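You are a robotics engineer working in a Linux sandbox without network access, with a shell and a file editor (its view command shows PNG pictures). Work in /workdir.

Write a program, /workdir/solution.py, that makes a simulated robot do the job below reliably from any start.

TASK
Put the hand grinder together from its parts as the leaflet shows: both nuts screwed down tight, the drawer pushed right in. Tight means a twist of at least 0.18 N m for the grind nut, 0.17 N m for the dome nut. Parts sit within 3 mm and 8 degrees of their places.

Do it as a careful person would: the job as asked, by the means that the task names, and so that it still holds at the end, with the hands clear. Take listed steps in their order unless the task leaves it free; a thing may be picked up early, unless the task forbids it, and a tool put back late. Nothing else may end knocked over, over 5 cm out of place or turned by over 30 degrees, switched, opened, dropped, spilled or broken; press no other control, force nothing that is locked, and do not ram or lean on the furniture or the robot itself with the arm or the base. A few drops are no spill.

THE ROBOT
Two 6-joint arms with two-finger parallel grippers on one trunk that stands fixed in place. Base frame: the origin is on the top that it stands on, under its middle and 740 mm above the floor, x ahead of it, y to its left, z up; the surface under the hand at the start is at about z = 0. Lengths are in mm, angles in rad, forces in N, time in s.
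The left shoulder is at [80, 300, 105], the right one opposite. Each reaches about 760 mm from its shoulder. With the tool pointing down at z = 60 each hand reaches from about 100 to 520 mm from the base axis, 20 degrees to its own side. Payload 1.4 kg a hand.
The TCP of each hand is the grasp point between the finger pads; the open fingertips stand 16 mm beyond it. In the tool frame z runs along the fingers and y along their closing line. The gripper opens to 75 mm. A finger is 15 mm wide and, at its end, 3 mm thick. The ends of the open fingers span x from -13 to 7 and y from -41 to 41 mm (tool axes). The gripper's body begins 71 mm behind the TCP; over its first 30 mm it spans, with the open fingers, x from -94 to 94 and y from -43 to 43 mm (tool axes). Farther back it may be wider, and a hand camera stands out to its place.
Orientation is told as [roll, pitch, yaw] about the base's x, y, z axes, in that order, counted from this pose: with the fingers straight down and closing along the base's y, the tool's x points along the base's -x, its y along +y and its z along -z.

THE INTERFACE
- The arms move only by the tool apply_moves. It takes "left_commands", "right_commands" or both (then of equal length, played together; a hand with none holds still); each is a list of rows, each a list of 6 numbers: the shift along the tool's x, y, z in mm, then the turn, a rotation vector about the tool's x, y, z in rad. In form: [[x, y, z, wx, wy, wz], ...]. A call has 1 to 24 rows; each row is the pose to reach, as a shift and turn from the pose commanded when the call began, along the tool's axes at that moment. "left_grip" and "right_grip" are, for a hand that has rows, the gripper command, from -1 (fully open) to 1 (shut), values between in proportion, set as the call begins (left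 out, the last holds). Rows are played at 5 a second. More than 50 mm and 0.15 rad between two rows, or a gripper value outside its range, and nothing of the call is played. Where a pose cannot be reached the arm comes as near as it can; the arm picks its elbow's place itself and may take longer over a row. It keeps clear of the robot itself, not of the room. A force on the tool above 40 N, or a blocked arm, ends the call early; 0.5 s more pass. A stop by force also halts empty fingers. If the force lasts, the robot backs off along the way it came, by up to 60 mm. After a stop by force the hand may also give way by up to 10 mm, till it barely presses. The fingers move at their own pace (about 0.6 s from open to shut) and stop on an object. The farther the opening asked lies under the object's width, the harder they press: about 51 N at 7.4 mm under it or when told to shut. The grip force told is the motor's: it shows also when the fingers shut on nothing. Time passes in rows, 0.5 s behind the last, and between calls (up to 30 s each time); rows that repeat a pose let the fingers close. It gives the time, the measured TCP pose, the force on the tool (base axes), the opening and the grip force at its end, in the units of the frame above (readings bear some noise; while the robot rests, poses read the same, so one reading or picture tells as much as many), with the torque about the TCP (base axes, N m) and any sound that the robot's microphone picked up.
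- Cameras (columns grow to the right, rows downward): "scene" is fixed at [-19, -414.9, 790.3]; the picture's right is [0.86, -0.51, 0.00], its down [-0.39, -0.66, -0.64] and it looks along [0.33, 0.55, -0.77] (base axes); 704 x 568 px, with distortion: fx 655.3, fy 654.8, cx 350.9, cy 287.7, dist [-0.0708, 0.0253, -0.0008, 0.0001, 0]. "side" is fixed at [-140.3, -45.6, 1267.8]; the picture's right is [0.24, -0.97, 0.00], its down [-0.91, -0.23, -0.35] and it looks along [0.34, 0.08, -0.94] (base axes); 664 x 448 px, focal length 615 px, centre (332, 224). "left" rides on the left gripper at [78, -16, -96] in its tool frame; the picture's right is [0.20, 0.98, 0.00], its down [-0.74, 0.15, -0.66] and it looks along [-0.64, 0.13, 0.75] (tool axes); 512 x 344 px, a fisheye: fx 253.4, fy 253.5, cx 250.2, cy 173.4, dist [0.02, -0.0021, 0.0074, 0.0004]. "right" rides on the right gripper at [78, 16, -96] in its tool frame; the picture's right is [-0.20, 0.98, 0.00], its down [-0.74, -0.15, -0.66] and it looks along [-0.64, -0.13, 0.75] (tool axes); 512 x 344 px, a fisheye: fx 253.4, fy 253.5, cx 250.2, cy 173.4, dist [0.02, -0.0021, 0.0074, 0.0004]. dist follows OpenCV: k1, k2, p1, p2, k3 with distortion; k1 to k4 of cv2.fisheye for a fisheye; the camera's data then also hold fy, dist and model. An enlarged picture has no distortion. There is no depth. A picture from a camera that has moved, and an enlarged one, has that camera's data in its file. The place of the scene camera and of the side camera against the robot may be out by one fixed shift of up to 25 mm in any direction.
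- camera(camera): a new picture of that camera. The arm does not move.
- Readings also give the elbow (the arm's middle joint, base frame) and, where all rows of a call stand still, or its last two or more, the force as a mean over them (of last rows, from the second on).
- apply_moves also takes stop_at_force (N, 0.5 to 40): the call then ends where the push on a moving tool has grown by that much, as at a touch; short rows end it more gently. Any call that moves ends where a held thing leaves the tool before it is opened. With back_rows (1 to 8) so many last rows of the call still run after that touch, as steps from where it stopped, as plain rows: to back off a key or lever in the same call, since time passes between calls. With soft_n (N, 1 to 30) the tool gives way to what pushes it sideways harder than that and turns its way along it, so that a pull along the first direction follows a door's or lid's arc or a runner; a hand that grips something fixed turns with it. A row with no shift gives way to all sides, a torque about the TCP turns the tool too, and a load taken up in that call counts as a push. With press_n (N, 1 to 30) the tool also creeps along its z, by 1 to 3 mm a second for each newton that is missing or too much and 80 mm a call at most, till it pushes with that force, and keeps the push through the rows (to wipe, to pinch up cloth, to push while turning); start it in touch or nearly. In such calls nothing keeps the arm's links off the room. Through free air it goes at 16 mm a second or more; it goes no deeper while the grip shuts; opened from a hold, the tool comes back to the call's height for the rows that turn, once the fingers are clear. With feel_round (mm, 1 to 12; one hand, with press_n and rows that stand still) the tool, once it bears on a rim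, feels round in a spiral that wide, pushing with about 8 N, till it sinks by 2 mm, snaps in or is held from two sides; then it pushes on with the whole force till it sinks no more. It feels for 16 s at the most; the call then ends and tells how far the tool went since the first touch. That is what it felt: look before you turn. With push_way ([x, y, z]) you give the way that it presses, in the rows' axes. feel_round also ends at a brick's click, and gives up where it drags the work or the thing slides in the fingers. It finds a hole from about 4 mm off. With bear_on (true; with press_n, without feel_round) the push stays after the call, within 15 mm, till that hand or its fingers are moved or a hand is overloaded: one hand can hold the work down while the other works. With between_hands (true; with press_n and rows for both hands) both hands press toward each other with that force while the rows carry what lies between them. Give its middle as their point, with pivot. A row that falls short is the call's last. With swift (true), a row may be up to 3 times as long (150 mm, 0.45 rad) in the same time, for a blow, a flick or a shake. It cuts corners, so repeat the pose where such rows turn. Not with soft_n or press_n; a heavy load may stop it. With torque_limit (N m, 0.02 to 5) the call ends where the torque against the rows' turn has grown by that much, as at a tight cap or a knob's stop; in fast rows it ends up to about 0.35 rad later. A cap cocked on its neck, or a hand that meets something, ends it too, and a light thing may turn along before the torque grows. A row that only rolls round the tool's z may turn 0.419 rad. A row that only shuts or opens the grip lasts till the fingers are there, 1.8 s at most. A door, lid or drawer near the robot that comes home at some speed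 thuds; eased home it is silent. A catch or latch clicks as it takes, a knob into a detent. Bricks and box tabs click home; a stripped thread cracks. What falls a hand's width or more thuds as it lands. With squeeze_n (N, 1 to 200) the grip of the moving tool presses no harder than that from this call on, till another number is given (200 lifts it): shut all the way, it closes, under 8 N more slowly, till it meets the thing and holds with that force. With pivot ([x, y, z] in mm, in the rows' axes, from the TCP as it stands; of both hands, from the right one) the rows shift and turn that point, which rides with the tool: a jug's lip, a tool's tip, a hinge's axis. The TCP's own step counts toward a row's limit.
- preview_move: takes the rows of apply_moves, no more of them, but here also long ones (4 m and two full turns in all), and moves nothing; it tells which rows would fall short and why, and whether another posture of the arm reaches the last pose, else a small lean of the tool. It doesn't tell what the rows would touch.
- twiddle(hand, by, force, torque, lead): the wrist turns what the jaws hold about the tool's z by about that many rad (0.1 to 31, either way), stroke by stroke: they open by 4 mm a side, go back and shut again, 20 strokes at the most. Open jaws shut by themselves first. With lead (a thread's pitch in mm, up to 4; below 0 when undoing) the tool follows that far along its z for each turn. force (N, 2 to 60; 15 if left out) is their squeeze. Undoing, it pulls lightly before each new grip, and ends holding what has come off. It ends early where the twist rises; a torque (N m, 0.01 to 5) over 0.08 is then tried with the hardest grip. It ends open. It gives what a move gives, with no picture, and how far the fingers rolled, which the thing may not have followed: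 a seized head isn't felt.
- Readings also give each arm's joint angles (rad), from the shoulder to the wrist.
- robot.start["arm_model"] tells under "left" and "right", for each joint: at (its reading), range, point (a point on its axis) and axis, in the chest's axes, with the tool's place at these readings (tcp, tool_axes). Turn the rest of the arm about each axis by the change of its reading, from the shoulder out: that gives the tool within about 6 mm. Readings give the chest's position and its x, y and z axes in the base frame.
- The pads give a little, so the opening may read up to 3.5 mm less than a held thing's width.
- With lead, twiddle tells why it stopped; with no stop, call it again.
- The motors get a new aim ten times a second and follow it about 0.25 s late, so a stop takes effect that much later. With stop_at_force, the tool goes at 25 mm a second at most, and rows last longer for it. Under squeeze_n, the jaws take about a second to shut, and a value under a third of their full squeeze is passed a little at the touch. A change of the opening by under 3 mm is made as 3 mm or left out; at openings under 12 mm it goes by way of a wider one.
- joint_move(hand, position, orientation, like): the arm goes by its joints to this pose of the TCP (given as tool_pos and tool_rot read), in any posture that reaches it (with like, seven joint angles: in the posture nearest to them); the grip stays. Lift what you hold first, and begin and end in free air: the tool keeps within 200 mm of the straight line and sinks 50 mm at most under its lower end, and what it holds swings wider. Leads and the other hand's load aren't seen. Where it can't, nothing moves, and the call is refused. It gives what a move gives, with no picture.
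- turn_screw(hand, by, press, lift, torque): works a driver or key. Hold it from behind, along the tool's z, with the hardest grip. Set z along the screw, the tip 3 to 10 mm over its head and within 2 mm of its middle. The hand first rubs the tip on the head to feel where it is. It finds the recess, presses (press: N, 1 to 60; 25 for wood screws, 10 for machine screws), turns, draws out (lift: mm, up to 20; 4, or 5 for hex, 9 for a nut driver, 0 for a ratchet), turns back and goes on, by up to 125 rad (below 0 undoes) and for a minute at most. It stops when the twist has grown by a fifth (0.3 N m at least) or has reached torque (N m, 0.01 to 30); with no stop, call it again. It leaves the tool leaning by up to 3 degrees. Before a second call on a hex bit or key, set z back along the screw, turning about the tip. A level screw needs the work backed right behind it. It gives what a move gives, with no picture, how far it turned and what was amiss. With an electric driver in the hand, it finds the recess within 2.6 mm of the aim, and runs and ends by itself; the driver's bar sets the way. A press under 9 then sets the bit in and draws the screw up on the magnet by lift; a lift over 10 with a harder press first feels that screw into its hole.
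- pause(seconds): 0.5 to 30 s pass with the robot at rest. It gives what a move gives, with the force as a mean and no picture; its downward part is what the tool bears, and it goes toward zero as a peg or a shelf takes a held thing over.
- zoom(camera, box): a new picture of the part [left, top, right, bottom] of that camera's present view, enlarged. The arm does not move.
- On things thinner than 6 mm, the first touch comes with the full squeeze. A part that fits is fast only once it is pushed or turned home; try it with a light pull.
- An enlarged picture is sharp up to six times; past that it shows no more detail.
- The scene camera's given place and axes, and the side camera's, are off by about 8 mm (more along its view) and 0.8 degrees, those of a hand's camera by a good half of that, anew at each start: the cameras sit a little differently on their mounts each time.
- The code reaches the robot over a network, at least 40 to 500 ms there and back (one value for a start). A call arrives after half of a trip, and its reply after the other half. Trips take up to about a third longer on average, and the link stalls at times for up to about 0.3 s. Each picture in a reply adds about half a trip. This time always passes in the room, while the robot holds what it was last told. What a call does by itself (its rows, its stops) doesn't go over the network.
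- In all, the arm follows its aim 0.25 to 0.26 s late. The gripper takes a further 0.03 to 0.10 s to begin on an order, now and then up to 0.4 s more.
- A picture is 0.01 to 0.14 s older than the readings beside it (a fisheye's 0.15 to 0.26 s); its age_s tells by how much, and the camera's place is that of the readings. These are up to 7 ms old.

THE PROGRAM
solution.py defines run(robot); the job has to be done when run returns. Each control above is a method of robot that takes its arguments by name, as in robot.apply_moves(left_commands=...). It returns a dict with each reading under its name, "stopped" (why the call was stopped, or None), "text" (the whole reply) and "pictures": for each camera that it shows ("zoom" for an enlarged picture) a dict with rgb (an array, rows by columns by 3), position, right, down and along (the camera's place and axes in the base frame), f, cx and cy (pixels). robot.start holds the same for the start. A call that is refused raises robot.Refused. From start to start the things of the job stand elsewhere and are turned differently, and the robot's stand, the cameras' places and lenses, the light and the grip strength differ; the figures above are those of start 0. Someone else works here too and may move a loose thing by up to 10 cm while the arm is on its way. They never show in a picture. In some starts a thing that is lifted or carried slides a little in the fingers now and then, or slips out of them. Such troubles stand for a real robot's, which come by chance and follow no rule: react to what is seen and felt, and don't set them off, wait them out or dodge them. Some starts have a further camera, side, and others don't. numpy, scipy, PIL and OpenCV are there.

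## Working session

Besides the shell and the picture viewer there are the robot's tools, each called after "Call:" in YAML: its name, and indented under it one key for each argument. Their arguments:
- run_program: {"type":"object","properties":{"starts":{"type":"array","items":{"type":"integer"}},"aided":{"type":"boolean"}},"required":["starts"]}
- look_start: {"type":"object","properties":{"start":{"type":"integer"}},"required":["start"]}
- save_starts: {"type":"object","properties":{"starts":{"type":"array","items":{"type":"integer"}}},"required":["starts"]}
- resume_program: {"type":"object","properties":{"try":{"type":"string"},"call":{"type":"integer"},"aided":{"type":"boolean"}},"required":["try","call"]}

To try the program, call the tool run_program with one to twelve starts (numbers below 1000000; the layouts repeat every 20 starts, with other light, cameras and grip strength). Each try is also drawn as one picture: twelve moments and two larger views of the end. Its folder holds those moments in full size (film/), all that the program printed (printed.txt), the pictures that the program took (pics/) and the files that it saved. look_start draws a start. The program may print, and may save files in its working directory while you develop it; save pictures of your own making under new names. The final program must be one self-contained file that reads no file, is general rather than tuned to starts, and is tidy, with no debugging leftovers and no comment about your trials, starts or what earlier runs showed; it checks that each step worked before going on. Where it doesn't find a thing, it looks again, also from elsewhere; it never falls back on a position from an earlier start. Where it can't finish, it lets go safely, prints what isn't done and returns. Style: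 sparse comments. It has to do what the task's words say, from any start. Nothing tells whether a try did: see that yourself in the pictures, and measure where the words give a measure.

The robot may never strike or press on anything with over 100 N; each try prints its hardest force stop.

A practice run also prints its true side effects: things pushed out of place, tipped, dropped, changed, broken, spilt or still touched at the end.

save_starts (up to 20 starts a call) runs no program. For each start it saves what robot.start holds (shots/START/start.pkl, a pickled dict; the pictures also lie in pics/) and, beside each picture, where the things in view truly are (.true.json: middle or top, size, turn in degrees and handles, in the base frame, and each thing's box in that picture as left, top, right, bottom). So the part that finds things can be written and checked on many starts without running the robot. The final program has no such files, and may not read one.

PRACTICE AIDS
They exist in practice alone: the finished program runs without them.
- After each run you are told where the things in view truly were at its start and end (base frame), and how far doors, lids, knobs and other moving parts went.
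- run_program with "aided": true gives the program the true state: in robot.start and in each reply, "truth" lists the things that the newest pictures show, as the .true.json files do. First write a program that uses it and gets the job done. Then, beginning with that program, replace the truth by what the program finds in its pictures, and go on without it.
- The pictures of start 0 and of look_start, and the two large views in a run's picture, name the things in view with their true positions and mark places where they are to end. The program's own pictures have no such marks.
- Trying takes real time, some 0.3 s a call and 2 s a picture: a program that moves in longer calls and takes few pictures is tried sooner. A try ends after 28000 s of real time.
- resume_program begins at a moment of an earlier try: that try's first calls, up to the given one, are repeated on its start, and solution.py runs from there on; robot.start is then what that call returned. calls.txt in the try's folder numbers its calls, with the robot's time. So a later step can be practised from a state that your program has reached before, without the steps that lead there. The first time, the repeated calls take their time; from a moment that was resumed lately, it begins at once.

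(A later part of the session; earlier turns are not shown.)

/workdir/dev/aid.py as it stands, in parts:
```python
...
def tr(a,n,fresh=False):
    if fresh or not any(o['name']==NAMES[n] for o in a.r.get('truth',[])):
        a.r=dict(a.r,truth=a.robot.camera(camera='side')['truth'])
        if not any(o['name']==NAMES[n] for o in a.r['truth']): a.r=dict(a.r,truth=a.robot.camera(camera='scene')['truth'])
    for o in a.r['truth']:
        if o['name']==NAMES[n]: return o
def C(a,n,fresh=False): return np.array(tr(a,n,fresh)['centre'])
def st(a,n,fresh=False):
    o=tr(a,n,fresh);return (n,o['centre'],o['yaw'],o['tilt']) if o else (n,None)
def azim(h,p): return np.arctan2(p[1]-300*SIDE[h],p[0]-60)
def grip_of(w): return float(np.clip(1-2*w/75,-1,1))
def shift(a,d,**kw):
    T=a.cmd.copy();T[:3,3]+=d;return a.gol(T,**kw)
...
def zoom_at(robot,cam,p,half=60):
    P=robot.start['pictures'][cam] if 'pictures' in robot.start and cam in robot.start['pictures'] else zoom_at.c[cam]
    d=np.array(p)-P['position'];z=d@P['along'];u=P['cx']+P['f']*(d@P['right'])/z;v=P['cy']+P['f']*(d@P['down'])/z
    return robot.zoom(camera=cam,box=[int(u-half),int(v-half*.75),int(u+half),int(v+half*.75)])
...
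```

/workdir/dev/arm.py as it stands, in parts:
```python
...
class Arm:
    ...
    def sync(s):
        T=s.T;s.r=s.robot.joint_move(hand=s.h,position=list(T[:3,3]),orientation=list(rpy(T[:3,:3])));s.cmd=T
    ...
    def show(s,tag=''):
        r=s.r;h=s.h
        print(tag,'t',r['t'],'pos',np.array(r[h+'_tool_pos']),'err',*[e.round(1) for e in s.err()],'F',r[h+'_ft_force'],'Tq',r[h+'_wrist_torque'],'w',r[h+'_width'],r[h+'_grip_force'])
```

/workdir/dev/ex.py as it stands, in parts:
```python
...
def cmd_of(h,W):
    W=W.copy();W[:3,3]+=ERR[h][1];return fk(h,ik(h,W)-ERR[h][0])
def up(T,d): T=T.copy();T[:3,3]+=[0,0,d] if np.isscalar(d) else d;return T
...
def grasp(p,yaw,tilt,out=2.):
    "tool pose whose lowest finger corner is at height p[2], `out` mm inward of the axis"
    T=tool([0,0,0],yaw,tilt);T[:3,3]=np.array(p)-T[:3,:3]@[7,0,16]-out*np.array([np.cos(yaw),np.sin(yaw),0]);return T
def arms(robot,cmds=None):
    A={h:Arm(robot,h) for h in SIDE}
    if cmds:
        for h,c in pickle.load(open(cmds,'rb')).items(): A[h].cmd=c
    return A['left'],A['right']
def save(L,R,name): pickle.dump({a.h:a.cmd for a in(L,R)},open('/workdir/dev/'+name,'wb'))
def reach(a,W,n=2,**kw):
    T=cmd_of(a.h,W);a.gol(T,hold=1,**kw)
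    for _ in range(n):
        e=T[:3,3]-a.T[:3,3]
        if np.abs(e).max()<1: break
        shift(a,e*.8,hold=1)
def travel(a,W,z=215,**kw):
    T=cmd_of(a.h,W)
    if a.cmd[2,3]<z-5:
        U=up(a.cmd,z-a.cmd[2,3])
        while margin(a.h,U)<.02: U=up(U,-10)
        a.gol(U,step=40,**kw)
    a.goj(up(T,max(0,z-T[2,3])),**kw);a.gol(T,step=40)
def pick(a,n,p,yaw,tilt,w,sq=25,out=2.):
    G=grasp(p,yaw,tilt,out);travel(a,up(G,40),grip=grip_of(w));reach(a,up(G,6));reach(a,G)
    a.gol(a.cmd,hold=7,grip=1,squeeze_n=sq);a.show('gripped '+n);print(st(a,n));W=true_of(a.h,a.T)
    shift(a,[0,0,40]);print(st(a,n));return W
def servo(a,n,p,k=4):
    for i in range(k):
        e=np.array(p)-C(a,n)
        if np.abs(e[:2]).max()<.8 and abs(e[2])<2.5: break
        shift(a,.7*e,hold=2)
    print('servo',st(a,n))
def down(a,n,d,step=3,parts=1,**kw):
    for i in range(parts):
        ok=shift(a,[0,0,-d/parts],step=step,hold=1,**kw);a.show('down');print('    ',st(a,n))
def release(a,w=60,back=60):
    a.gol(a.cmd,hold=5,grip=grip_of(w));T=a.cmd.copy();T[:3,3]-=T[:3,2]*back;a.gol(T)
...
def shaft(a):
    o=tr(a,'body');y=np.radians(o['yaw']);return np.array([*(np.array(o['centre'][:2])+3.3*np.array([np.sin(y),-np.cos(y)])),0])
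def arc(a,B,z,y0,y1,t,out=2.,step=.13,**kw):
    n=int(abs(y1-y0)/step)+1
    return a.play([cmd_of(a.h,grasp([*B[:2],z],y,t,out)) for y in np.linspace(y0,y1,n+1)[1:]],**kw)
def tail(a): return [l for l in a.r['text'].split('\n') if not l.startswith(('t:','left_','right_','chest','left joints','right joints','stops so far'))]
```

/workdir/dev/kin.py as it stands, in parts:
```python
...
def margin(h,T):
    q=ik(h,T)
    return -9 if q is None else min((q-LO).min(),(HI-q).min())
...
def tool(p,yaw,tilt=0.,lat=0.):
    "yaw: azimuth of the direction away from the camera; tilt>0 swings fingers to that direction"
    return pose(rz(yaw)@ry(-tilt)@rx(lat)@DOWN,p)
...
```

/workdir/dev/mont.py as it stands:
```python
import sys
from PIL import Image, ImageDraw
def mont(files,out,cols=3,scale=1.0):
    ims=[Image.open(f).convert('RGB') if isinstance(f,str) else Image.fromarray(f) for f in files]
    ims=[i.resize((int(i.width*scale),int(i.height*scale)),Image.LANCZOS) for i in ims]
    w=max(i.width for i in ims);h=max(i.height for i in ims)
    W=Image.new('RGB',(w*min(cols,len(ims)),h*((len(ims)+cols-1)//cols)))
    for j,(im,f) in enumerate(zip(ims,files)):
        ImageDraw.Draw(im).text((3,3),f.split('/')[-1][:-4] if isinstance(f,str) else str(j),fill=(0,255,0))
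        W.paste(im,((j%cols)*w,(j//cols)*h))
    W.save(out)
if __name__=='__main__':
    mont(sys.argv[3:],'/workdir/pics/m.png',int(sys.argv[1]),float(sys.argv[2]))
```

Call:
resume_program:
  try: "014_start5"
  call: 163
  aided: true

```text
start 5: the program ran to its end; ended at 433 s after 48 calls; force stops 0; side effects: boxmill cog is still touched; picture: runs/015_start5/film.png
truly, at the start (base frame, mm): hand grinder body middle [384.0, 21.0, 93.0], turned -85.0 degrees; cone burr middle [331.0, 252.0, 21.0], turned -78.0 degrees; ring burr middle [249.0, 7.0, 20.0], turned 43.0 degrees; copper hopper middle [424.0, 227.0, 36.0], turned -85.0 degrees; lock ring middle [311.0, 120.0, 15.0], turned 36.0 degrees; hand grinder crank middle [313.0, -190.0, 28.0], turned 81.0 degrees; hand grinder drawer middle [431.0, -141.0, 31.0], turned -85.0 degrees; grind nut middle [255.0, -92.0, 15.0], turned -85.0 degrees; dome nut middle [228.0, -182.0, 20.0], turned 118.0 degrees; green staff t-shirt middle [349.0, 478.0, 40.0], its own corners (two of the hem, then the upper outer ends) [[426.0, 378.0, 2.0], [228.0, 478.0, 2.0], [236.0, 462.0, 19.0], [401.0, 486.0, 1.0]], the middle of its top edge [270.0, 524.0, 11.0], 14% lying open; grinder parts board middle [346.0, 17.0, 5.0], turned -85.0 degrees; grinder leaflet middle [623.0, 18.0, 133.0], turned -83.0 degrees
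truly, at the end (base frame, mm): hand grinder body middle [376.0, 27.0, 93.0], turned -86.0 degrees; cone burr middle [372.0, 27.0, 85.0], turned -110.0 degrees; ring burr middle [372.0, 26.0, 84.0], turned 63.0 degrees; copper hopper middle [372.0, 26.0, 108.0], turned -87.0 degrees; lock ring middle [311.0, 120.0, 15.0], turned 36.0 degrees; hand grinder crank middle [313.0, -190.0, 28.0], turned 81.0 degrees; hand grinder drawer middle [431.0, -141.0, 31.0], turned -85.0 degrees; grind nut middle [372.0, 26.0, 139.0], turned -98.0 degrees; dome nut middle [228.0, -182.0, 20.0], turned 118.0 degrees; grinder parts board middle [346.0, 17.0, 5.0], turned -85.0 degrees; grinder leaflet middle [623.0, 18.0, 133.0], turned -83.0 degrees; green staff t-shirt middle [349.0, 478.0, 40.0], its own corners (two of the hem, then the upper outer ends) [[426.0, 378.0, 2.0], [228.0, 478.0, 2.0], [236.0, 462.0, 19.0], [401.0, 486.0, 1.0]], the middle of its top edge [270.0, 524.0, 11.0], 14% lying open
r [-0.3 -0.3  0.8] [ 0.3 -0.   0.4] F [0.9, -0.2, 0.1] Tq [0.09, -0.01, 0.04] w 27.8 21.6
('nut', [372.0, 26.0, 141.0], 138.0, 0) ('body', [376.0, 27.0, 93.0], -86.0, 0) ('hopper', [372.0, 26.0, 108.0], -87.0, 0) []
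turn t 345.2 pos [368.7  24.6 157.4] err [-1.5  0.5  2. ] [ 0.4 -0.2  0.8] F [0.1, -0.6, 1.4] Tq [-0.12, 0.11, 0.12] w 27.8 23.0
('nut', [372.0, 26.0, 141.0], 34.0, 0) ('body', [376.0, 27.0, 93.0], -86.0, 0) ('hopper', [372.0, 26.0, 108.0], -87.0, 0) []
turn t 356.1 pos [368.7  24.6 157.1] err [-1.5  0.5  1.7] [0.3 0.1 0.7] F [-2.5, -7.7, -0.7] Tq [0.09, 0.03, 0.07] w 28.5 24.2
('nut', [372.0, 26.0, 140.0], -69.0, 0) ('body', [376.0, 27.0, 93.0], -86.0, 0) ('hopper', [372.0, 26.0, 108.0], -87.0, 0) []
turn t 367.0 pos [369.2  24.2 155.9] err [-1.   0.   1.5] [0.4 0.1 0.9] F [-2.1, -4.8, 0.9] Tq [-0.08, 0.04, 0.1] w 29.0 24.0
('nut', [372.0, 26.0, 140.0], -172.0, 0) ('body', [376.0, 27.0, 93.0], -86.0, 0) ('hopper', [372.0, 26.0, 108.0], -87.0, 0) []
turn t 378.0 pos [369.2  25.2 153.8] err [-1.   1.  -0.6] [0.3 0.1 0.5] F [-3.7, -8.5, -0.4] Tq [0.12, -0.03, 0.13] w 29.0 23.7
('nut', [372.0, 26.0, 140.0], 86.0, 0) ('body', [376.0, 27.0, 93.0], -86.0, 0) ('hopper', [372.0, 26.0, 108.0], -87.0, 0) []
turn t 388.9 pos [368.4  24.3 156.3] err [-1.8  0.1  1.9] [ 0.3 -0.   0.6] F [-3.8, -8.0, -0.6] Tq [0.06, 0.04, 0.12] w 28.6 23.3
('nut', [372.0, 26.0, 139.0], -15.0, 0) ('body', [376.0, 27.0, 93.0], -86.0, 0) ('hopper', [372.0, 26.0, 108.0], -87.0, 0) []
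turn t 399.8 pos [369.   23.7 153. ] err [-1.2 -0.5 -0.4] [-0.2  0.4  1.7] F [-4.7, -9.6, -0.9] Tq [0.2, 0.02, 0.39] w 29.0 27.3
('nut', [372.0, 26.0, 139.0], -97.0, 0) ('body', [376.0, 27.0, 93.0], -86.0, 0) ('hopper', [372.0, 26.0, 108.0], -87.0, 0) []
turn t 410.9 pos [368.6  25.2 153.3] err [-1.6  1.  -0.1] [0.2 0.2 1.4] F [0.2, -0.5, -0.5] Tq [0.03, 0.04, 0.35] w 29.0 25.2
('nut', [372.0, 26.0, 139.0], -97.0, 0) ('body', [376.0, 27.0, 93.0], -86.0, 0) ('hopper', [372.0, 26.0, 108.0], -87.0, 0) []
turn t 421.9 pos [369.4  23.9 154.4] err [-0.8 -0.3  1. ] [-0.2 -0.1  1.4] F [0.3, -0.3, 1.2] Tq [-0.08, -0.03, 0.26] w 29.0 25.5
('nut', [372.0, 26.0, 139.0], -97.0, 0) ('body', [376.0, 27.0, 93.0], -86.0, 0) ('hopper', [372.0, 26.0, 108.0], -87.0, 0) []
turn t 432.7 pos [368.4  24.8 153.5] err [-1.8  0.6  0.1] [0.  0.2 1.7] F [-3.2, -3.4, 0.1] Tq [0.08, 0.01, 0.28] w 29.0 24.6
('nut', [372.0, 26.0, 139.0], -98.0, 0) ('body', [376.0, 27.0, 93.0], -86.0, 0) ('hopper', [372.0, 26.0, 108.0], -87.0, 0) []
```

```bash
cd /workdir/dev
cat > ../solution.py <<'E'
import sys; sys.path.insert(0,'/workdir/dev')
from ex import *
def run(robot):
    L,R=arms(robot,'/workdir/dev/s4.pkl');B=shaft(R);a=R;n='nut';t=.7
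    az=azim(a.h,B);y=az-.9
    for sq in (35,200):
        a.gol(a.cmd,grip=grip_of(42),hold=2);z=C(a,n)[2]-3;B=shaft(R)
        arc(a,B,z,y,az+.5,t);y=az+.5;arc(a,B,z,y,y-.1,t);y-=.1;print('free',a.r['right_wrist_torque'],a.err()[1].round(1))
        a.gol(a.cmd,hold=7,grip=1,squeeze_n=sq)
        for k in range(7):
            arc(a,B,z-1,y,y-.05,t,step=.02);y-=.05
            print(sq,a.r['right_wrist_torque'],a.err()[1].round(1),a.r['right_grip_force'],tr(a,n)['yaw'],st(a,'body'),tail(a))
    save(L,R,'s5.pkl')
E
```

```text
(no output)
```

Call:
resume_program:
  try: "015_start5"
  call: 211
  aided: true

```text
start 5: the program ran to its end; ended at 465 s after 22 calls; force stops 0; side effects: boxmill cog is still touched; picture: runs/016_start5/film.png
truly, at the start (base frame, mm): hand grinder body middle [384.0, 21.0, 93.0], turned -85.0 degrees; cone burr middle [331.0, 252.0, 21.0], turned -78.0 degrees; ring burr middle [249.0, 7.0, 20.0], turned 43.0 degrees; copper hopper middle [424.0, 227.0, 36.0], turned -85.0 degrees; lock ring middle [311.0, 120.0, 15.0], turned 36.0 degrees; hand grinder crank middle [313.0, -190.0, 28.0], turned 81.0 degrees; hand grinder drawer middle [431.0, -141.0, 31.0], turned -85.0 degrees; grind nut middle [255.0, -92.0, 15.0], turned -85.0 degrees; dome nut middle [228.0, -182.0, 20.0], turned 118.0 degrees; green staff t-shirt middle [349.0, 478.0, 40.0], its own corners (two of the hem, then the upper outer ends) [[426.0, 378.0, 2.0], [228.0, 478.0, 2.0], [236.0, 462.0, 19.0], [401.0, 486.0, 1.0]], the middle of its top edge [270.0, 524.0, 11.0], 14% lying open; grinder parts board middle [346.0, 17.0, 5.0], turned -85.0 degrees; grinder leaflet middle [623.0, 18.0, 133.0], turned -83.0 degrees
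truly, at the end (base frame, mm): hand grinder body middle [376.0, 27.0, 93.0], turned -86.0 degrees; cone burr middle [372.0, 27.0, 85.0], turned -110.0 degrees; ring burr middle [372.0, 26.0, 84.0], turned 63.0 degrees; copper hopper middle [372.0, 26.0, 108.0], turned -87.0 degrees; lock ring middle [311.0, 120.0, 15.0], turned 36.0 degrees; hand grinder crank middle [313.0, -190.0, 28.0], turned 81.0 degrees; hand grinder drawer middle [431.0, -141.0, 31.0], turned -85.0 degrees; grind nut middle [372.0, 26.0, 139.0], turned -101.0 degrees; dome nut middle [228.0, -182.0, 20.0], turned 118.0 degrees; grinder parts board middle [346.0, 17.0, 5.0], turned -85.0 degrees; grinder leaflet middle [623.0, 18.0, 133.0], turned -83.0 degrees; green staff t-shirt middle [349.0, 478.0, 40.0], its own corners (two of the hem, then the upper outer ends) [[426.0, 378.0, 2.0], [228.0, 478.0, 2.0], [236.0, 462.0, 19.0], [401.0, 486.0, 1.0]], the middle of its top edge [270.0, 524.0, 11.0], 14% lying open
free [0.0, 0.03, 0.09] [-0.4  0.2  0.1]
35 [-0.09, 0.06, 0.24] [-0.1  0.1  1.5] 31.6 -98.0 ('body', [376.0, 27.0, 93.0], -86.0, 0) []
35 [-0.01, 0.1, 0.27] [-0.2  0.2  1.7] 31.6 -98.0 ('body', [376.0, 27.0, 93.0], -86.0, 0) []
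35 [-0.05, 0.07, 0.21] [-0.   0.1  1.6] 31.4 -98.0 ('body', [376.0, 27.0, 93.0], -86.0, 0) []
35 [-0.05, 0.19, 0.31] [ 0.2 -0.   1. ] 30.7 -98.0 ('body', [376.0, 27.0, 93.0], -86.0, 0) []
35 [-0.11, 0.03, 0.12] [ 0.2 -0.   1.1] 30.4 -98.0 ('body', [376.0, 27.0, 93.0], -86.0, 0) []
35 [-0.02, 0.16, 0.08] [0.3 0.3 0.9] 28.7 -98.0 ('body', [376.0, 27.0, 93.0], -86.0, 0) []
35 [0.06, -0.16, 0.04] [0.3 0.3 0.2] 31.2 -98.0 ('body', [376.0, 27.0, 93.0], -86.0, 0) []
free [-0.06, 0.04, 0.1] [-0.3  0.3  0.1]
200 [0.09, 0.54, 0.44] [0.1 0.3 1.9] 51.5 -99.0 ('body', [376.0, 27.0, 93.0], -86.0, 0) []
200 [-0.07, 0.05, 0.39] [0.1 0.2 2.9] 52.2 -100.0 ('body', [376.0, 27.0, 93.0], -86.0, 0) []
200 [-0.06, -0.01, 0.33] [0.1 0.1 2.4] 52.4 -101.0 ('body', [376.0, 27.0, 93.0], -86.0, 0) []
200 [-0.14, -0.01, 0.31] [-0.1  0.3  2.3] 52.2 -101.0 ('body', [376.0, 27.0, 93.0], -86.0, 0) []
200 [-0.06, 0.06, 0.27] [0.1 0.  1.8] 51.8 -101.0 ('body', [376.0, 27.0, 93.0], -86.0, 0) []
200 [-0.12, -0.08, 0.19] [ 0.1 -0.   1.6] 52.0 -101.0 ('body', [376.0, 27.0, 93.0], -86.0, 0) []
200 [-0.04, 0.14, 0.26] [ 0.2 -0.   1.4] 52.4 -101.0 ('body', [376.0, 27.0, 93.0], -86.0, 0) []
```

```bash
cd /workdir/dev
cat > ../solution.py <<'E'
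import sys; sys.path.insert(0,'/workdir/dev')
from ex import *
def run(robot):
    L,R=arms(robot,'/workdir/dev/s5.pkl');B=shaft(R);t=.6
    release(R,50);travel(R,tool([300,-250,220],.2,.5))
    a=L;n='lock';p=[311,120]
    pick(a,n,[*p,11.5],azim(a.h,p),t,40)
    travel(a,grasp([*B[:2],185],azim(a.h,B),t),z=230);servo(a,n,B+[0,0,185])
    down(a,n,42,parts=3,step=2);release(a,36);print(st(a,n));travel(L,tool([300,250,220],-.2,.5))
    a=R;n='crank';c=np.array([313,-190]);u=np.array([np.cos(np.radians(81)),np.sin(np.radians(81))]);p=c-42.3*u
    pick(a,n,[*p,11.5],np.radians(81),t,44,sq=200);shift(a,[0,0,30]);print(st(a,n))
    y=np.radians(60);travel(a,grasp([*B[:2],185],y,t),z=230);print(st(a,n))
    y=np.radians(tr(a,n)['yaw']);u=np.array([np.cos(y),np.sin(y),0]);servo(a,n,B+42.3*u+[0,0,198])
    zoom_at(robot,'scene',B+[0,0,170],60)
    down(a,n,32,parts=4,step=2);a.gol(a.cmd,hold=5,grip=grip_of(40));print(st(a,n));zoom_at(robot,'scene',B+[0,0,170],60)
    save(L,R,'s6.pkl')
E
```

```text
(no output)
```

Call:
resume_program:
  try: "016_start5"
  call: 233
  aided: true

```text
start 5: the program crashed; ended at 504 s after 25 calls; force stops 0; side effects: none; picture: runs/017_start5/film.png
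truly, at the start (base frame, mm): hand grinder body middle [384.0, 21.0, 93.0], turned -85.0 degrees; cone burr middle [331.0, 252.0, 21.0], turned -78.0 degrees; ring burr middle [249.0, 7.0, 20.0], turned 43.0 degrees; copper hopper middle [424.0, 227.0, 36.0], turned -85.0 degrees; lock ring middle [311.0, 120.0, 15.0], turned 36.0 degrees; hand grinder crank middle [313.0, -190.0, 28.0], turned 81.0 degrees; hand grinder drawer middle [431.0, -141.0, 31.0], turned -85.0 degrees; grind nut middle [255.0, -92.0, 15.0], turned -85.0 degrees; dome nut middle [228.0, -182.0, 20.0], turned 118.0 degrees; green staff t-shirt middle [349.0, 478.0, 40.0], its own corners (two of the hem, then the upper outer ends) [[426.0, 378.0, 2.0], [228.0, 478.0, 2.0], [236.0, 462.0, 19.0], [401.0, 486.0, 1.0]], the middle of its top edge [270.0, 524.0, 11.0], 14% lying open; grinder parts board middle [346.0, 17.0, 5.0], turned -85.0 degrees; grinder leaflet middle [623.0, 18.0, 133.0], turned -83.0 degrees
truly, at the end (base frame, mm): hand grinder body middle [376.0, 27.0, 93.0], turned -86.0 degrees; cone burr middle [372.0, 27.0, 85.0], turned -110.0 degrees; ring burr middle [372.0, 26.0, 84.0], turned 63.0 degrees; copper hopper middle [372.0, 26.0, 108.0], turned -87.0 degrees; lock ring middle [373.0, 26.0, 149.0], turned 30.0 degrees; hand grinder crank middle [313.0, -190.0, 28.0], turned 81.0 degrees; hand grinder drawer middle [431.0, -141.0, 31.0], turned -85.0 degrees; grind nut middle [372.0, 26.0, 139.0], turned -101.0 degrees; dome nut middle [228.0, -182.0, 20.0], turned 118.0 degrees; green staff t-shirt middle [349.0, 478.0, 40.0], its own corners (two of the hem, then the upper outer ends) [[426.0, 378.0, 2.0], [228.0, 478.0, 2.0], [236.0, 462.0, 19.0], [401.0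, 486.0, 1.0]], the middle of its top edge [270.0, 524.0, 11.0], 14% lying open; grinder parts board middle [346.0, 17.0, 5.0], turned -85.0 degrees; grinder leaflet middle [623.0, 18.0, 133.0], turned -83.0 degrees
gripped lock t 483.0 pos [311.9 132.4  18.7] err [-0.3  0.2  1.5] [-0.2  0.1 -0.1] F [-1.0, 0.4, 1.2] Tq [0.02, 0.06, 0.01] w 17.9 24.7
('lock', [311.0, 120.0, 15.0], 35.0, 0)
('lock', [311.0, 122.0, 50.0], 35.0, 0)
servo ('lock', [373.0, 27.0, 184.0], 30.0, 1)
down t 491.8 pos [374.1  40.4 177.9] err [ 0.6  1.3 -3. ] [ 0.2  0.5 -0. ] F [4.0, -3.0, 2.1] Tq [0.05, 0.07, -0.02] w 17.9 24.8
     ('lock', [372.0, 27.0, 173.0], 30.0, 1)
down t 494.3 pos [373.7  39.8 163.8] err [ 0.2  0.7 -3.1] [ 0.2  0.5 -0.1] F [1.1, -1.4, 1.2] Tq [0.03, 0.01, -0.05] w 17.9 25.0
     ('lock', [372.0, 27.0, 159.0], 30.0, 1)
down t 496.8 pos [374.1  39.3 153.9] err [0.6 0.2 1. ] [-0.1  0.  -0.1] F [1.4, -0.4, 2.3] Tq [0.03, -0.07, 0.02] w 17.9 24.9
     ('lock', [373.0, 26.0, 149.0], 30.0, 0)
('lock', [373.0, 26.0, 149.0], 30.0, 0)
Traceback (most recent call last):
  File "solution.py", line 11, in run
    pick(a,n,[*p,11.5],np.radians(81),t,44,sq=200);shift(a,[0,0,30]);print(st(a,n))
    ~~~~^^^^^^^^^^^^^^^^^^^^^^^^^^^^^^^^^^^^^^^^^^
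  File "/workdir/dev/ex.py", line 32, in pick
    G=grasp(p,yaw,tilt,out);travel(a,up(G,40),grip=grip_of(w));reach(a,up(G,6));reach(a,G)
                            ~~~~~~^^^^^^^^^^^^^^^^^^^^^^^^^^^^
  File "/workdir/dev/ex.py", line 30, in travel
    a.goj(up(T,max(0,z-T[2,3])),**kw);a.gol(T,step=40)
    ~~~~~^^^^^^^^^^^^^^^^^^^^^^^^^^^^
  File "/workdir/dev/arm.py", line 31, in goj
    assert margin(s.h,T)>0,(q1,)
           ^^^^^^^^^^^^^^^
AssertionError: (array([ 0.035, -0.11 ,  1.581,  1.546, -0.572, -1.335]),)
```

```bash
cd /workdir; head -14 runs/017_start5/printed.txt | cut -c1-150; python3 dev/mont.py 2 .9 runs/017_start5/pics/*zoom.png
```

```text
gripped lock t 483.0 pos [311.9 132.4  18.7] err [-0.3  0.2  1.5] [-0.2  0.1 -0.1] F [-1.0, 0.4, 1.2] Tq [0.02, 0.06, 0.01] w 17.9 24.7
('lock', [311.0, 120.0, 15.0], 35.0, 0)
('lock', [311.0, 122.0, 50.0], 35.0, 0)
servo ('lock', [373.0, 27.0, 184.0], 30.0, 1)
down t 491.8 pos [374.1  40.4 177.9] err [ 0.6  1.3 -3. ] [ 0.2  0.5 -0. ] F [4.0, -3.0, 2.1] Tq [0.05, 0.07, -0.02] w 17.9 24.8
     ('lock', [372.0, 27.0, 173.0], 30.0, 1)
down t 494.3 pos [373.7  39.8 163.8] err [ 0.2  0.7 -3.1] [ 0.2  0.5 -0.1] F [1.1, -1.4, 1.2] Tq [0.03, 0.01, -0.05] w 17.9 25.0
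     ('lock', [372.0, 27.0, 159.0], 30.0, 1)
down t 496.8 pos [374.1  39.3 153.9] err [0.6 0.2 1. ] [-0.1  0.  -0.1] F [1.4, -0.4, 2.3] Tq [0.03, -0.07, 0.02] w 17.9 24.9
     ('lock', [373.0, 26.0, 149.0], 30.0, 0)
('lock', [373.0, 26.0, 149.0], 30.0, 0)
Traceback (most recent call last):
  File "/workdir/dev/mont.py", line 13, in <module>
    mont(sys.argv[3:],'/workdir/pics/m.png',int(sys.argv[1]),float(sys.argv[2]))
    ~~~~^^^^^^^^^^^^^^^^^^^^^^^^^^^^^^^^^^^^^^^^^^^^^^^^^^^^^^^^^^^^^^^^^^^^^^^^
  File "/workdir/dev/mont.py", line 4, in mont
    ims=[Image.open(f).convert('RGB') if isinstance(f,str) else Image.fromarray(f) for f in files]
         ~~~~~~~~~~^^^
FileNotFoundError: [Errno 2] No such file or directory: 'runs/017_start5/pics/*zoom.png'
```

View /workdir/pics/m.png

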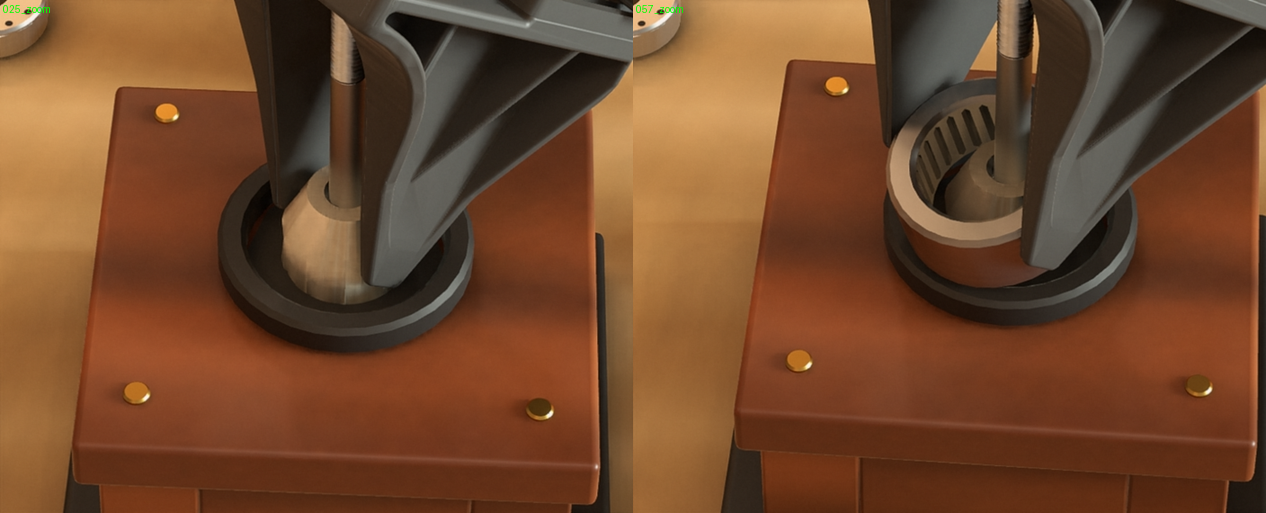

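```bash
cd /workdir/dev; python3 - <<'E'
s=open('ex.py').read()
s=s.replace("    a.goj(up(T,max(0,z-T[2,3])),**kw);a.gol(T,step=40)","    while margin(a.h,up(T,max(0,z-T[2,3])))<.03 and z>T[2,3]: z-=10\n    a.goj(up(T,max(0,z-T[2,3])),**kw);a.gol(T,step=40)")
open('ex.py','w').write(s)
E
tail -1 ../runs/017_start5/calls.txt
cat > ../solution.py <<'E'
import sys; sys.path.insert(0,'/workdir/dev')
from ex import *
def run(robot):
    L,R=arms(robot);L.sync();R.sync();B=shaft(R);t=.6
    a=R;n='crank';c=np.array([313,-190]);u=np.array([np.cos(np.radians(81)),np.sin(np.radians(81))]);p=c-42.3*u
    pick(a,n,[*p,11.5],np.radians(81),t,44,sq=200);shift(a,[0,0,30]);print(st(a,n))
    y=np.radians(60);travel(a,grasp([*B[:2],185],y,t),z=230);print(st(a,n))
    y=np.radians(tr(a,n)['yaw']);u=np.array([np.cos(y),np.sin(y),0]);servo(a,n,B+42.3*u+[0,0,198])
    zoom_at(robot,'scene',B+[0,0,170],60)
    down(a,n,32,parts=4,step=2);a.gol(a.cmd,hold=5,grip=grip_of(40));print(st(a,n));zoom_at(robot,'scene',B+[0,0,170],60)
    save(L,R,'s6.pkl')
E
```

```text
258 503.9 s apply_moves
```

Call:
resume_program:
  try: "017_start5"
  call: 258
  aided: true

```text
start 5: the program ran to its end; ended at 537 s after 24 calls; force stops 0; side effects: none; picture: runs/018_start5/film.png
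truly, at the start (base frame, mm): hand grinder body middle [384.0, 21.0, 93.0], turned -85.0 degrees; cone burr middle [331.0, 252.0, 21.0], turned -78.0 degrees; ring burr middle [249.0, 7.0, 20.0], turned 43.0 degrees; copper hopper middle [424.0, 227.0, 36.0], turned -85.0 degrees; lock ring middle [311.0, 120.0, 15.0], turned 36.0 degrees; hand grinder crank middle [313.0, -190.0, 28.0], turned 81.0 degrees; hand grinder drawer middle [431.0, -141.0, 31.0], turned -85.0 degrees; grind nut middle [255.0, -92.0, 15.0], turned -85.0 degrees; dome nut middle [228.0, -182.0, 20.0], turned 118.0 degrees; green staff t-shirt middle [349.0, 478.0, 40.0], its own corners (two of the hem, then the upper outer ends) [[426.0, 378.0, 2.0], [228.0, 478.0, 2.0], [236.0, 462.0, 19.0], [401.0, 486.0, 1.0]], the middle of its top edge [270.0, 524.0, 11.0], 14% lying open; grinder parts board middle [346.0, 17.0, 5.0], turned -85.0 degrees; grinder leaflet middle [623.0, 18.0, 133.0], turned -83.0 degrees
truly, at the end (base frame, mm): hand grinder body middle [376.0, 27.0, 93.0], turned -86.0 degrees; cone burr middle [372.0, 27.0, 85.0], turned -110.0 degrees; ring burr middle [372.0, 26.0, 84.0], turned 63.0 degrees; copper hopper middle [372.0, 26.0, 108.0], turned -87.0 degrees; lock ring middle [373.0, 26.0, 149.0], turned 30.0 degrees; hand grinder crank middle [393.0, 64.0, 173.0], turned 61.0 degrees; hand grinder drawer middle [431.0, -141.0, 31.0], turned -85.0 degrees; grind nut middle [372.0, 26.0, 139.0], turned -101.0 degrees; dome nut middle [228.0, -182.0, 20.0], turned 118.0 degrees; grinder parts board middle [346.0, 17.0, 5.0], turned -85.0 degrees; grinder leaflet middle [623.0, 18.0, 133.0], turned -83.0 degrees; green staff t-shirt middle [349.0, 478.0,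 40.0], its own corners (two of the hem, then the upper outer ends) [[426.0, 378.0, 2.0], [228.0, 478.0, 2.0], [236.0, 462.0, 19.0], [401.0, 486.0, 1.0]], the middle of its top edge [270.0, 524.0, 11.0], 14% lying open
gripped crank t 516.8 pos [ 306.3 -237.    26.9] err [-0.6 -0.2  1.2] [-0.2 -0.1  0. ] F [0.3, -0.6, 0.3] Tq [0.04, 0.0, 0.04] w 22.1 52.0
('crank', [314.0, -190.0, 28.0], 82.0, 0)
('crank', [311.0, -189.0, 63.0], 82.0, 1)
('crank', [311.0, -189.0, 93.0], 82.0, 1)
('crank', [392.0, 63.0, 191.0], 61.0, 6)
servo ('crank', [393.0, 64.0, 199.0], 61.0, 6)
down t 529.6 pos [374.2  19.1 196.6] err [-2.6 -1.7 -3.9] [-1.   1.   0.2] F [1.9, 1.4, 1.1] Tq [-0.05, 0.04, 0.01] w 21.9 52.1
     ('crank', [393.0, 64.0, 188.0], 61.0, 7)
down t 531.4 pos [374.4  19.7 186.7] err [-2.4 -1.1 -5.8] [-1.1  1.1  0.2] F [1.7, 2.3, 0.5] Tq [-0.09, -0.02, -0.01] w 21.9 51.8
     ('crank', [393.0, 64.0, 178.0], 61.0, 7)
down t 533.3 pos [374.   20.  185.1] err [-2.8 -0.8  0.6] [-0.7  0.6  0.3] F [1.1, 0.5, 1.5] Tq [-0.03, 0.02, 0.04] w 21.9 51.8
     ('crank', [393.0, 64.0, 178.0], 61.0, 6)
down t 535.1 pos [373.9  20.  181.2] err [-2.9 -0.8  4.7] [-0.3  0.2  0.2] F [1.1, 1.4, 2.9] Tq [-0.01, -0.05, 0.02] w 21.9 52.0
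     ('crank', [393.0, 64.0, 174.0], 61.0, 6)
('crank', [393.0, 64.0, 173.0], 61.0, 6)
```

```bash
cd /workdir; python3 dev/mont.py 2 .9 runs/018_start5/pics/*zoom.png
```

```text
(no output)
```

View /workdir/pics/m.png

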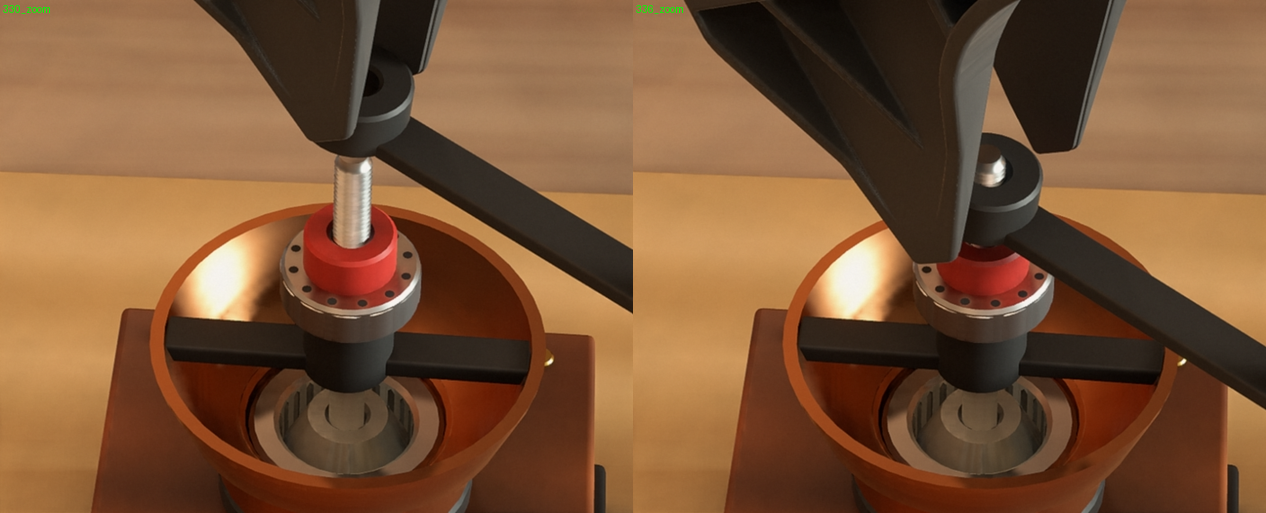

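```bash
cd /workdir/dev
cat > ../solution.py <<'E'
import sys; sys.path.insert(0,'/workdir/dev')
from ex import *
def run(robot):
    L,R=arms(robot,'/workdir/dev/s6.pkl');B=shaft(R);t=.6;a=R;n='crank'
    y=np.radians(60);shift(a,[0,0,5])
    for k in range(3):
        c=np.radians(tr(a,n)['yaw']);need=(np.radians(-86)-c)
        if abs(need)<.04: break
        y0=y if k==0 else min(1.7,-.2-need);y1=max(-.2,y0+need)
        a.gol(a.cmd,hold=2,grip=grip_of(36));shift(a,[0,0,12]);arc(a,B,174,y,y0,t);reach(a,grasp([*B[:2],161.5 if k==0 else 160],y0,t))
        a.gol(a.cmd,hold=6,grip=1,squeeze_n=25);print(st(a,n))
        arc(a,B,152,y0,y1,t);y=y1;a.show('turned');print(st(a,n));a.gol(cmd_of(a.h,grasp([*B[:2],160],y,t)));a.gol(a.cmd,hold=2,grip=grip_of(36));print(st(a,n))
    release(a,40);n='dome';p=[228,-182]
    pick(a,n,[*p,12],azim(a.h,p),t,44)
    y=azim(a.h,B)+.9;travel(a,grasp([*B[:2],185],y,t),z=230);servo(a,n,B+[0,0,190])
    down(a,n,20,parts=5,step=2);zoom_at(robot,'scene',B+[0,0,170],60)
    save(L,R,'s7.pkl')
E
```

```text
(no output)
```

Call:
resume_program:
  try: "018_start5"
  call: 282
  aided: true

```text
start 5: the program crashed; ended at 581 s after 31 calls; force stops 0; side effects: none; picture: runs/019_start5/film.png
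truly, at the start (base frame, mm): hand grinder body middle [384.0, 21.0, 93.0], turned -85.0 degrees; cone burr middle [331.0, 252.0, 21.0], turned -78.0 degrees; ring burr middle [249.0, 7.0, 20.0], turned 43.0 degrees; copper hopper middle [424.0, 227.0, 36.0], turned -85.0 degrees; lock ring middle [311.0, 120.0, 15.0], turned 36.0 degrees; hand grinder crank middle [313.0, -190.0, 28.0], turned 81.0 degrees; hand grinder drawer middle [431.0, -141.0, 31.0], turned -85.0 degrees; grind nut middle [255.0, -92.0, 15.0], turned -85.0 degrees; dome nut middle [228.0, -182.0, 20.0], turned 118.0 degrees; green staff t-shirt middle [349.0, 478.0, 40.0], its own corners (two of the hem, then the upper outer ends) [[426.0, 378.0, 2.0], [228.0, 478.0, 2.0], [236.0, 462.0, 19.0], [401.0, 486.0, 1.0]], the middle of its top edge [270.0, 524.0, 11.0], 14% lying open; grinder parts board middle [346.0, 17.0, 5.0], turned -85.0 degrees; grinder leaflet middle [623.0, 18.0, 133.0], turned -83.0 degrees
truly, at the end (base frame, mm): hand grinder body middle [376.0, 27.0, 93.0], turned -86.0 degrees; cone burr middle [372.0, 27.0, 85.0], turned -110.0 degrees; ring burr middle [372.0, 26.0, 84.0], turned 63.0 degrees; copper hopper middle [372.0, 26.0, 108.0], turned -87.0 degrees; lock ring middle [371.0, 26.0, 149.0], turned 17.0 degrees; hand grinder crank middle [381.0, -16.0, 168.0], turned -78.0 degrees; hand grinder drawer middle [431.0, -141.0, 31.0], turned -85.0 degrees; grind nut middle [372.0, 26.0, 139.0], turned -101.0 degrees; dome nut middle [228.0, -182.0, 20.0], turned 118.0 degrees; grinder parts board middle [346.0, 17.0, 5.0], turned -85.0 degrees; grinder leaflet middle [623.0, 18.0, 133.0], turned -83.0 degrees; green staff t-shirt middle [349.0, 478.0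, 40.0], its own corners (two of the hem, then the upper outer ends) [[426.0, 378.0, 2.0], [228.0, 478.0, 2.0], [236.0, 462.0, 19.0], [401.0, 486.0, 1.0]], the middle of its top edge [270.0, 524.0, 11.0], 14% lying open
('crank', [393.0, 64.0, 168.0], 61.0, 7)
turned t 548.8 pos [370.9  25.  182.5] err [-1.1  0.3 11.3] [ 1.3 -1.   0.6] F [2.6, 4.4, 7.1] Tq [0.01, 0.07, 0.08] w 22.1 22.3
('crank', [415.0, 19.0, 169.0], -10.0, 4)
('crank', [415.0, 19.0, 168.0], -10.0, 6)
('crank', [415.0, 24.0, 169.0], -3.0, 5)
turned t 565.2 pos [370.9  23.9 182.8] err [-1.1 -0.8 11.6] [ 0.9 -1.   0.4] F [-4.7, -6.5, -0.7] Tq [0.11, 0.04, 0.06] w 20.3 24.9
('crank', [380.0, -16.0, 169.0], -78.0, 5)
('crank', [380.0, -16.0, 168.0], -79.0, 7)
('crank', [386.0, -13.0, 172.0], -71.0, 1)
turned t 576.1 pos [370.9  24.8 179.5] err [-1.1  0.1  8.3] [ 1.1 -0.8  0.3] F [-3.6, -7.3, -0.5] Tq [0.07, 0.02, 0.06] w 20.6 25.3
('crank', [381.0, -15.0, 171.0], -78.0, 2)
('crank', [381.0, -16.0, 168.0], -78.0, 7)
   !! None ['right hand out of reach, approached as far as the arm can: row 2 (row 2: joint 4 at its end (1 is at the shoulder); short by 11.0 mm and 0.0 rad)']
Traceback (most recent call last):
  File "solution.py", line 14, in run
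    pick(a,n,[*p,12],azim(a.h,p),t,44)
    ~~~~^^^^^^^^^^^^^^^^^^^^^^^^^^^^^^
  File "/workdir/dev/ex.py", line 33, in pick
    G=grasp(p,yaw,tilt,out);travel(a,up(G,40),grip=grip_of(w));reach(a,up(G,6));reach(a,G)
                            ~~~~~~^^^^^^^^^^^^^^^^^^^^^^^^^^^^
  File "/workdir/dev/ex.py", line 31, in travel
    a.goj(up(T,max(0,z-T[2,3])),**kw);a.gol(T,step=40)
    ~~~~~^^^^^^^^^^^^^^^^^^^^^^^^^^^^
  File "/workdir/dev/arm.py", line 33, in goj
    Ts=[s.cmd]+[fk(s.h,q0+(q1-q0)*(k+1)/n) for k in range(n)]
                           ~~^~~
TypeError: unsupported operand type(s) for -: 'float' and 'NoneType'
```

```bash
cd /workdir; head -14 runs/019_start5/printed.txt | cut -c1-150; tail -1 runs/019_start5/calls.txt
```

```text
('crank', [393.0, 64.0, 168.0], 61.0, 7)
turned t 548.8 pos [370.9  25.  182.5] err [-1.1  0.3 11.3] [ 1.3 -1.   0.6] F [2.6, 4.4, 7.1] Tq [0.01, 0.07, 0.08] w 22.1 22.3
('crank', [415.0, 19.0, 169.0], -10.0, 4)
('crank', [415.0, 19.0, 168.0], -10.0, 6)
('crank', [415.0, 24.0, 169.0], -3.0, 5)
turned t 565.2 pos [370.9  23.9 182.8] err [-1.1 -0.8 11.6] [ 0.9 -1.   0.4] F [-4.7, -6.5, -0.7] Tq [0.11, 0.04, 0.06] w 20.3 24.9
('crank', [380.0, -16.0, 169.0], -78.0, 5)
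('crank', [380.0, -16.0, 168.0], -79.0, 7)
('crank', [386.0, -13.0, 172.0], -71.0, 1)
turned t 576.1 pos [370.9  24.8 179.5] err [-1.1  0.1  8.3] [ 1.1 -0.8  0.3] F [-3.6, -7.3, -0.5] Tq [0.07, 0.02, 0.06] w 20.6 25.3
('crank', [381.0, -15.0, 171.0], -78.0, 2)
('crank', [381.0, -16.0, 168.0], -78.0, 7)
   !! None ['right hand out of reach, approached as far as the arm can: row 2 (row 2: joint 4 at its end (1 is at the shoulder); short by 11.0 mm and 
Traceback (most recent call last):
313 581.4 s apply_moves
```

```bash
cd /workdir/dev
cat > ../solution.py <<'E'
import sys; sys.path.insert(0,'/workdir/dev')
from ex import *
def run(robot):
    L,R=arms(robot);L.sync();B=shaft(R);t=.6;a=R
    T=tool([300,-100,250],.6,.8);R.r=robot.joint_move(hand='right',position=list(T[:3,3]),orientation=list(rpy(T[:3,:3])));R.cmd=T
    n='dome';p=[228,-182]
    pick(a,n,[*p,12],azim(a.h,p),t,44)
    y=azim(a.h,B);travel(a,grasp([*B[:2],185],y,t),z=230);servo(a,n,B+[0,0,190])
    down(a,n,20,parts=5,step=2);zoom_at(robot,'scene',B+[0,0,170],60)
    az=y;z=C(a,n)[2]-8-3
    arc(a,B,z,y,az-.3,t);y=az-.3;a.show('turn');print(st(a,n),st(a,'crank'))
    save(L,R,'s7.pkl')
E
```

```text
(no output)
```

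Call:
resume_program:
  try: "019_start5"
  call: 313
  aided: true

```text
start 5: the program crashed; ended at 615 s after 26 calls; force stops 0; side effects: none; picture: runs/020_start5/film.png
truly, at the start (base frame, mm): hand grinder body middle [384.0, 21.0, 93.0], turned -85.0 degrees; cone burr middle [331.0, 252.0, 21.0], turned -78.0 degrees; ring burr middle [249.0, 7.0, 20.0], turned 43.0 degrees; copper hopper middle [424.0, 227.0, 36.0], turned -85.0 degrees; lock ring middle [311.0, 120.0, 15.0], turned 36.0 degrees; hand grinder crank middle [313.0, -190.0, 28.0], turned 81.0 degrees; hand grinder drawer middle [431.0, -141.0, 31.0], turned -85.0 degrees; grind nut middle [255.0, -92.0, 15.0], turned -85.0 degrees; dome nut middle [228.0, -182.0, 20.0], turned 118.0 degrees; green staff t-shirt middle [349.0, 478.0, 40.0], its own corners (two of the hem, then the upper outer ends) [[426.0, 378.0, 2.0], [228.0, 478.0, 2.0], [236.0, 462.0, 19.0], [401.0, 486.0, 1.0]], the middle of its top edge [270.0, 524.0, 11.0], 14% lying open; grinder parts board middle [346.0, 17.0, 5.0], turned -85.0 degrees; grinder leaflet middle [623.0, 18.0, 133.0], turned -83.0 degrees
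truly, at the end (base frame, mm): hand grinder body middle [376.0, 27.0, 93.0], turned -86.0 degrees; cone burr middle [372.0, 27.0, 85.0], turned -110.0 degrees; ring burr middle [372.0, 26.0, 84.0], turned 63.0 degrees; copper hopper middle [372.0, 26.0, 108.0], turned -87.0 degrees; lock ring middle [371.0, 26.0, 149.0], turned 17.0 degrees; hand grinder crank middle [381.0, -16.0, 168.0], turned -78.0 degrees; hand grinder drawer middle [431.0, -141.0, 31.0], turned -85.0 degrees; grind nut middle [372.0, 26.0, 139.0], turned -101.0 degrees; dome nut middle [228.0, -182.0, 20.0], turned 118.0 degrees; green staff t-shirt middle [349.0, 478.0, 40.0], its own corners (two of the hem, then the upper outer ends) [[426.0, 378.0, 2.0], [228.0, 478.0, 2.0], [236.0, 462.0, 19.0], [401.0, 486.0, 1.0]], the middle of its top edge [270.0, 524.0, 11.0], 14% lying open; grinder parts board middle [346.0, 17.0, 5.0], turned -85.0 degrees; grinder leaflet middle [623.0, 18.0, 133.0], turned -83.0 degrees
short by 20.0 mm and 0.0 rad)']
   !! None ['right hand out of reach, approached as far as the arm can: row 1 (row 1: joint 4 at its end (1 is at the shoulder); short by 17.0 mm and 0.0 rad)']
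   !! None ['right hand out of reach, approached as far as the arm can: row 1 (row 1: joint 4 at its end (1 is at the shoulder); short by 17.0 mm and 0.0 rad)']
   !! None ['right hand out of reach, approached as far as the arm can: row 1 (row 1: joint 4 at its end (1 is at the shoulder); short by 17.0 mm and 0.0 rad)']
servo ('dome', [228.0, -182.0, 20.0], 118.0, 0)
down t 608.4 pos [ 306.7 -105.8  327.5] err [-471.2 -710.2 -346.8] [ 0.9 -0.9 -8.1] F [0.6, 0.5, 2.5] Tq [0.05, 0.05, 0.0] w 0.0 39.9
     ('dome', [228.0, -182.0, 20.0], 118.0, 0)
down t 609.8 pos [ 305.4 -106.9  322.7] err [-472.5 -711.3 -347.6] [ 0.9 -0.9 -8.1] F [1.3, 0.9, 1.3] Tq [-0.04, 0.04, 0.04] w 0.0 40.4
     ('dome', [228.0, -182.0, 20.0], 118.0, 0)
down t 611.2 pos [ 306.1 -106.3  319.4] err [-471.8 -710.7 -346.9] [ 0.9 -0.9 -8.1] F [1.3, 1.0, 2.5] Tq [-0.01, 0.07, -0.01] w 0.0 40.4
     ('dome', [228.0, -182.0, 20.0], 118.0, 0)
down t 612.7 pos [ 306.6 -106.2  314.5] err [-471.3 -710.6 -347.8] [ 0.9 -0.9 -8.2] F [0.3, 0.8, 1.7] Tq [0.01, 0.04, -0.01] w 0.0 39.6
     ('dome', [228.0, -182.0, 20.0], 118.0, 0)
down t 614.1 pos [ 305.9 -106.   310.6] err [-472.  -710.4 -347.7] [ 0.9 -0.9 -8.1] F [1.1, 1.6, 1.3] Tq [0.0, 0.02, 0.03] w 0.0 40.2
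     ('dome', [228.0, -182.0, 20.0], 118.0, 0)
Traceback (most recent call last):
  File "solution.py", line 11, in run
    arc(a,B,z,y,az-.3,t);y=az-.3;a.show('turn');print(st(a,n),st(a,'crank'))
    ~~~^^^^^^^^^^^^^^^^^
  File "/workdir/dev/ex.py", line 52, in arc
    return a.play([cmd_of(a.h,grasp([*B[:2],z],y,t,out)) for y in np.linspace(y0,y1,n+1)[1:]],**kw)
           ~~~~~~^^^^^^^^^^^^^^^^^^^^^^^^^^^^^^^^^^^^^^^^^^^^^^^^^^^^^^^^^^^^^^^^^^^^^^^^^^^^^^^^^^
  File "/workdir/dev/arm.py", line 21, in play
    s.r=s.robot.apply_moves(**a,**kw);s.cmd=ch[-1]
        ~~~~~~~~~~~~~~~~~~~^^^^^^^^^^
Refused: row 1 steps farther than a row can; nothing moved
```

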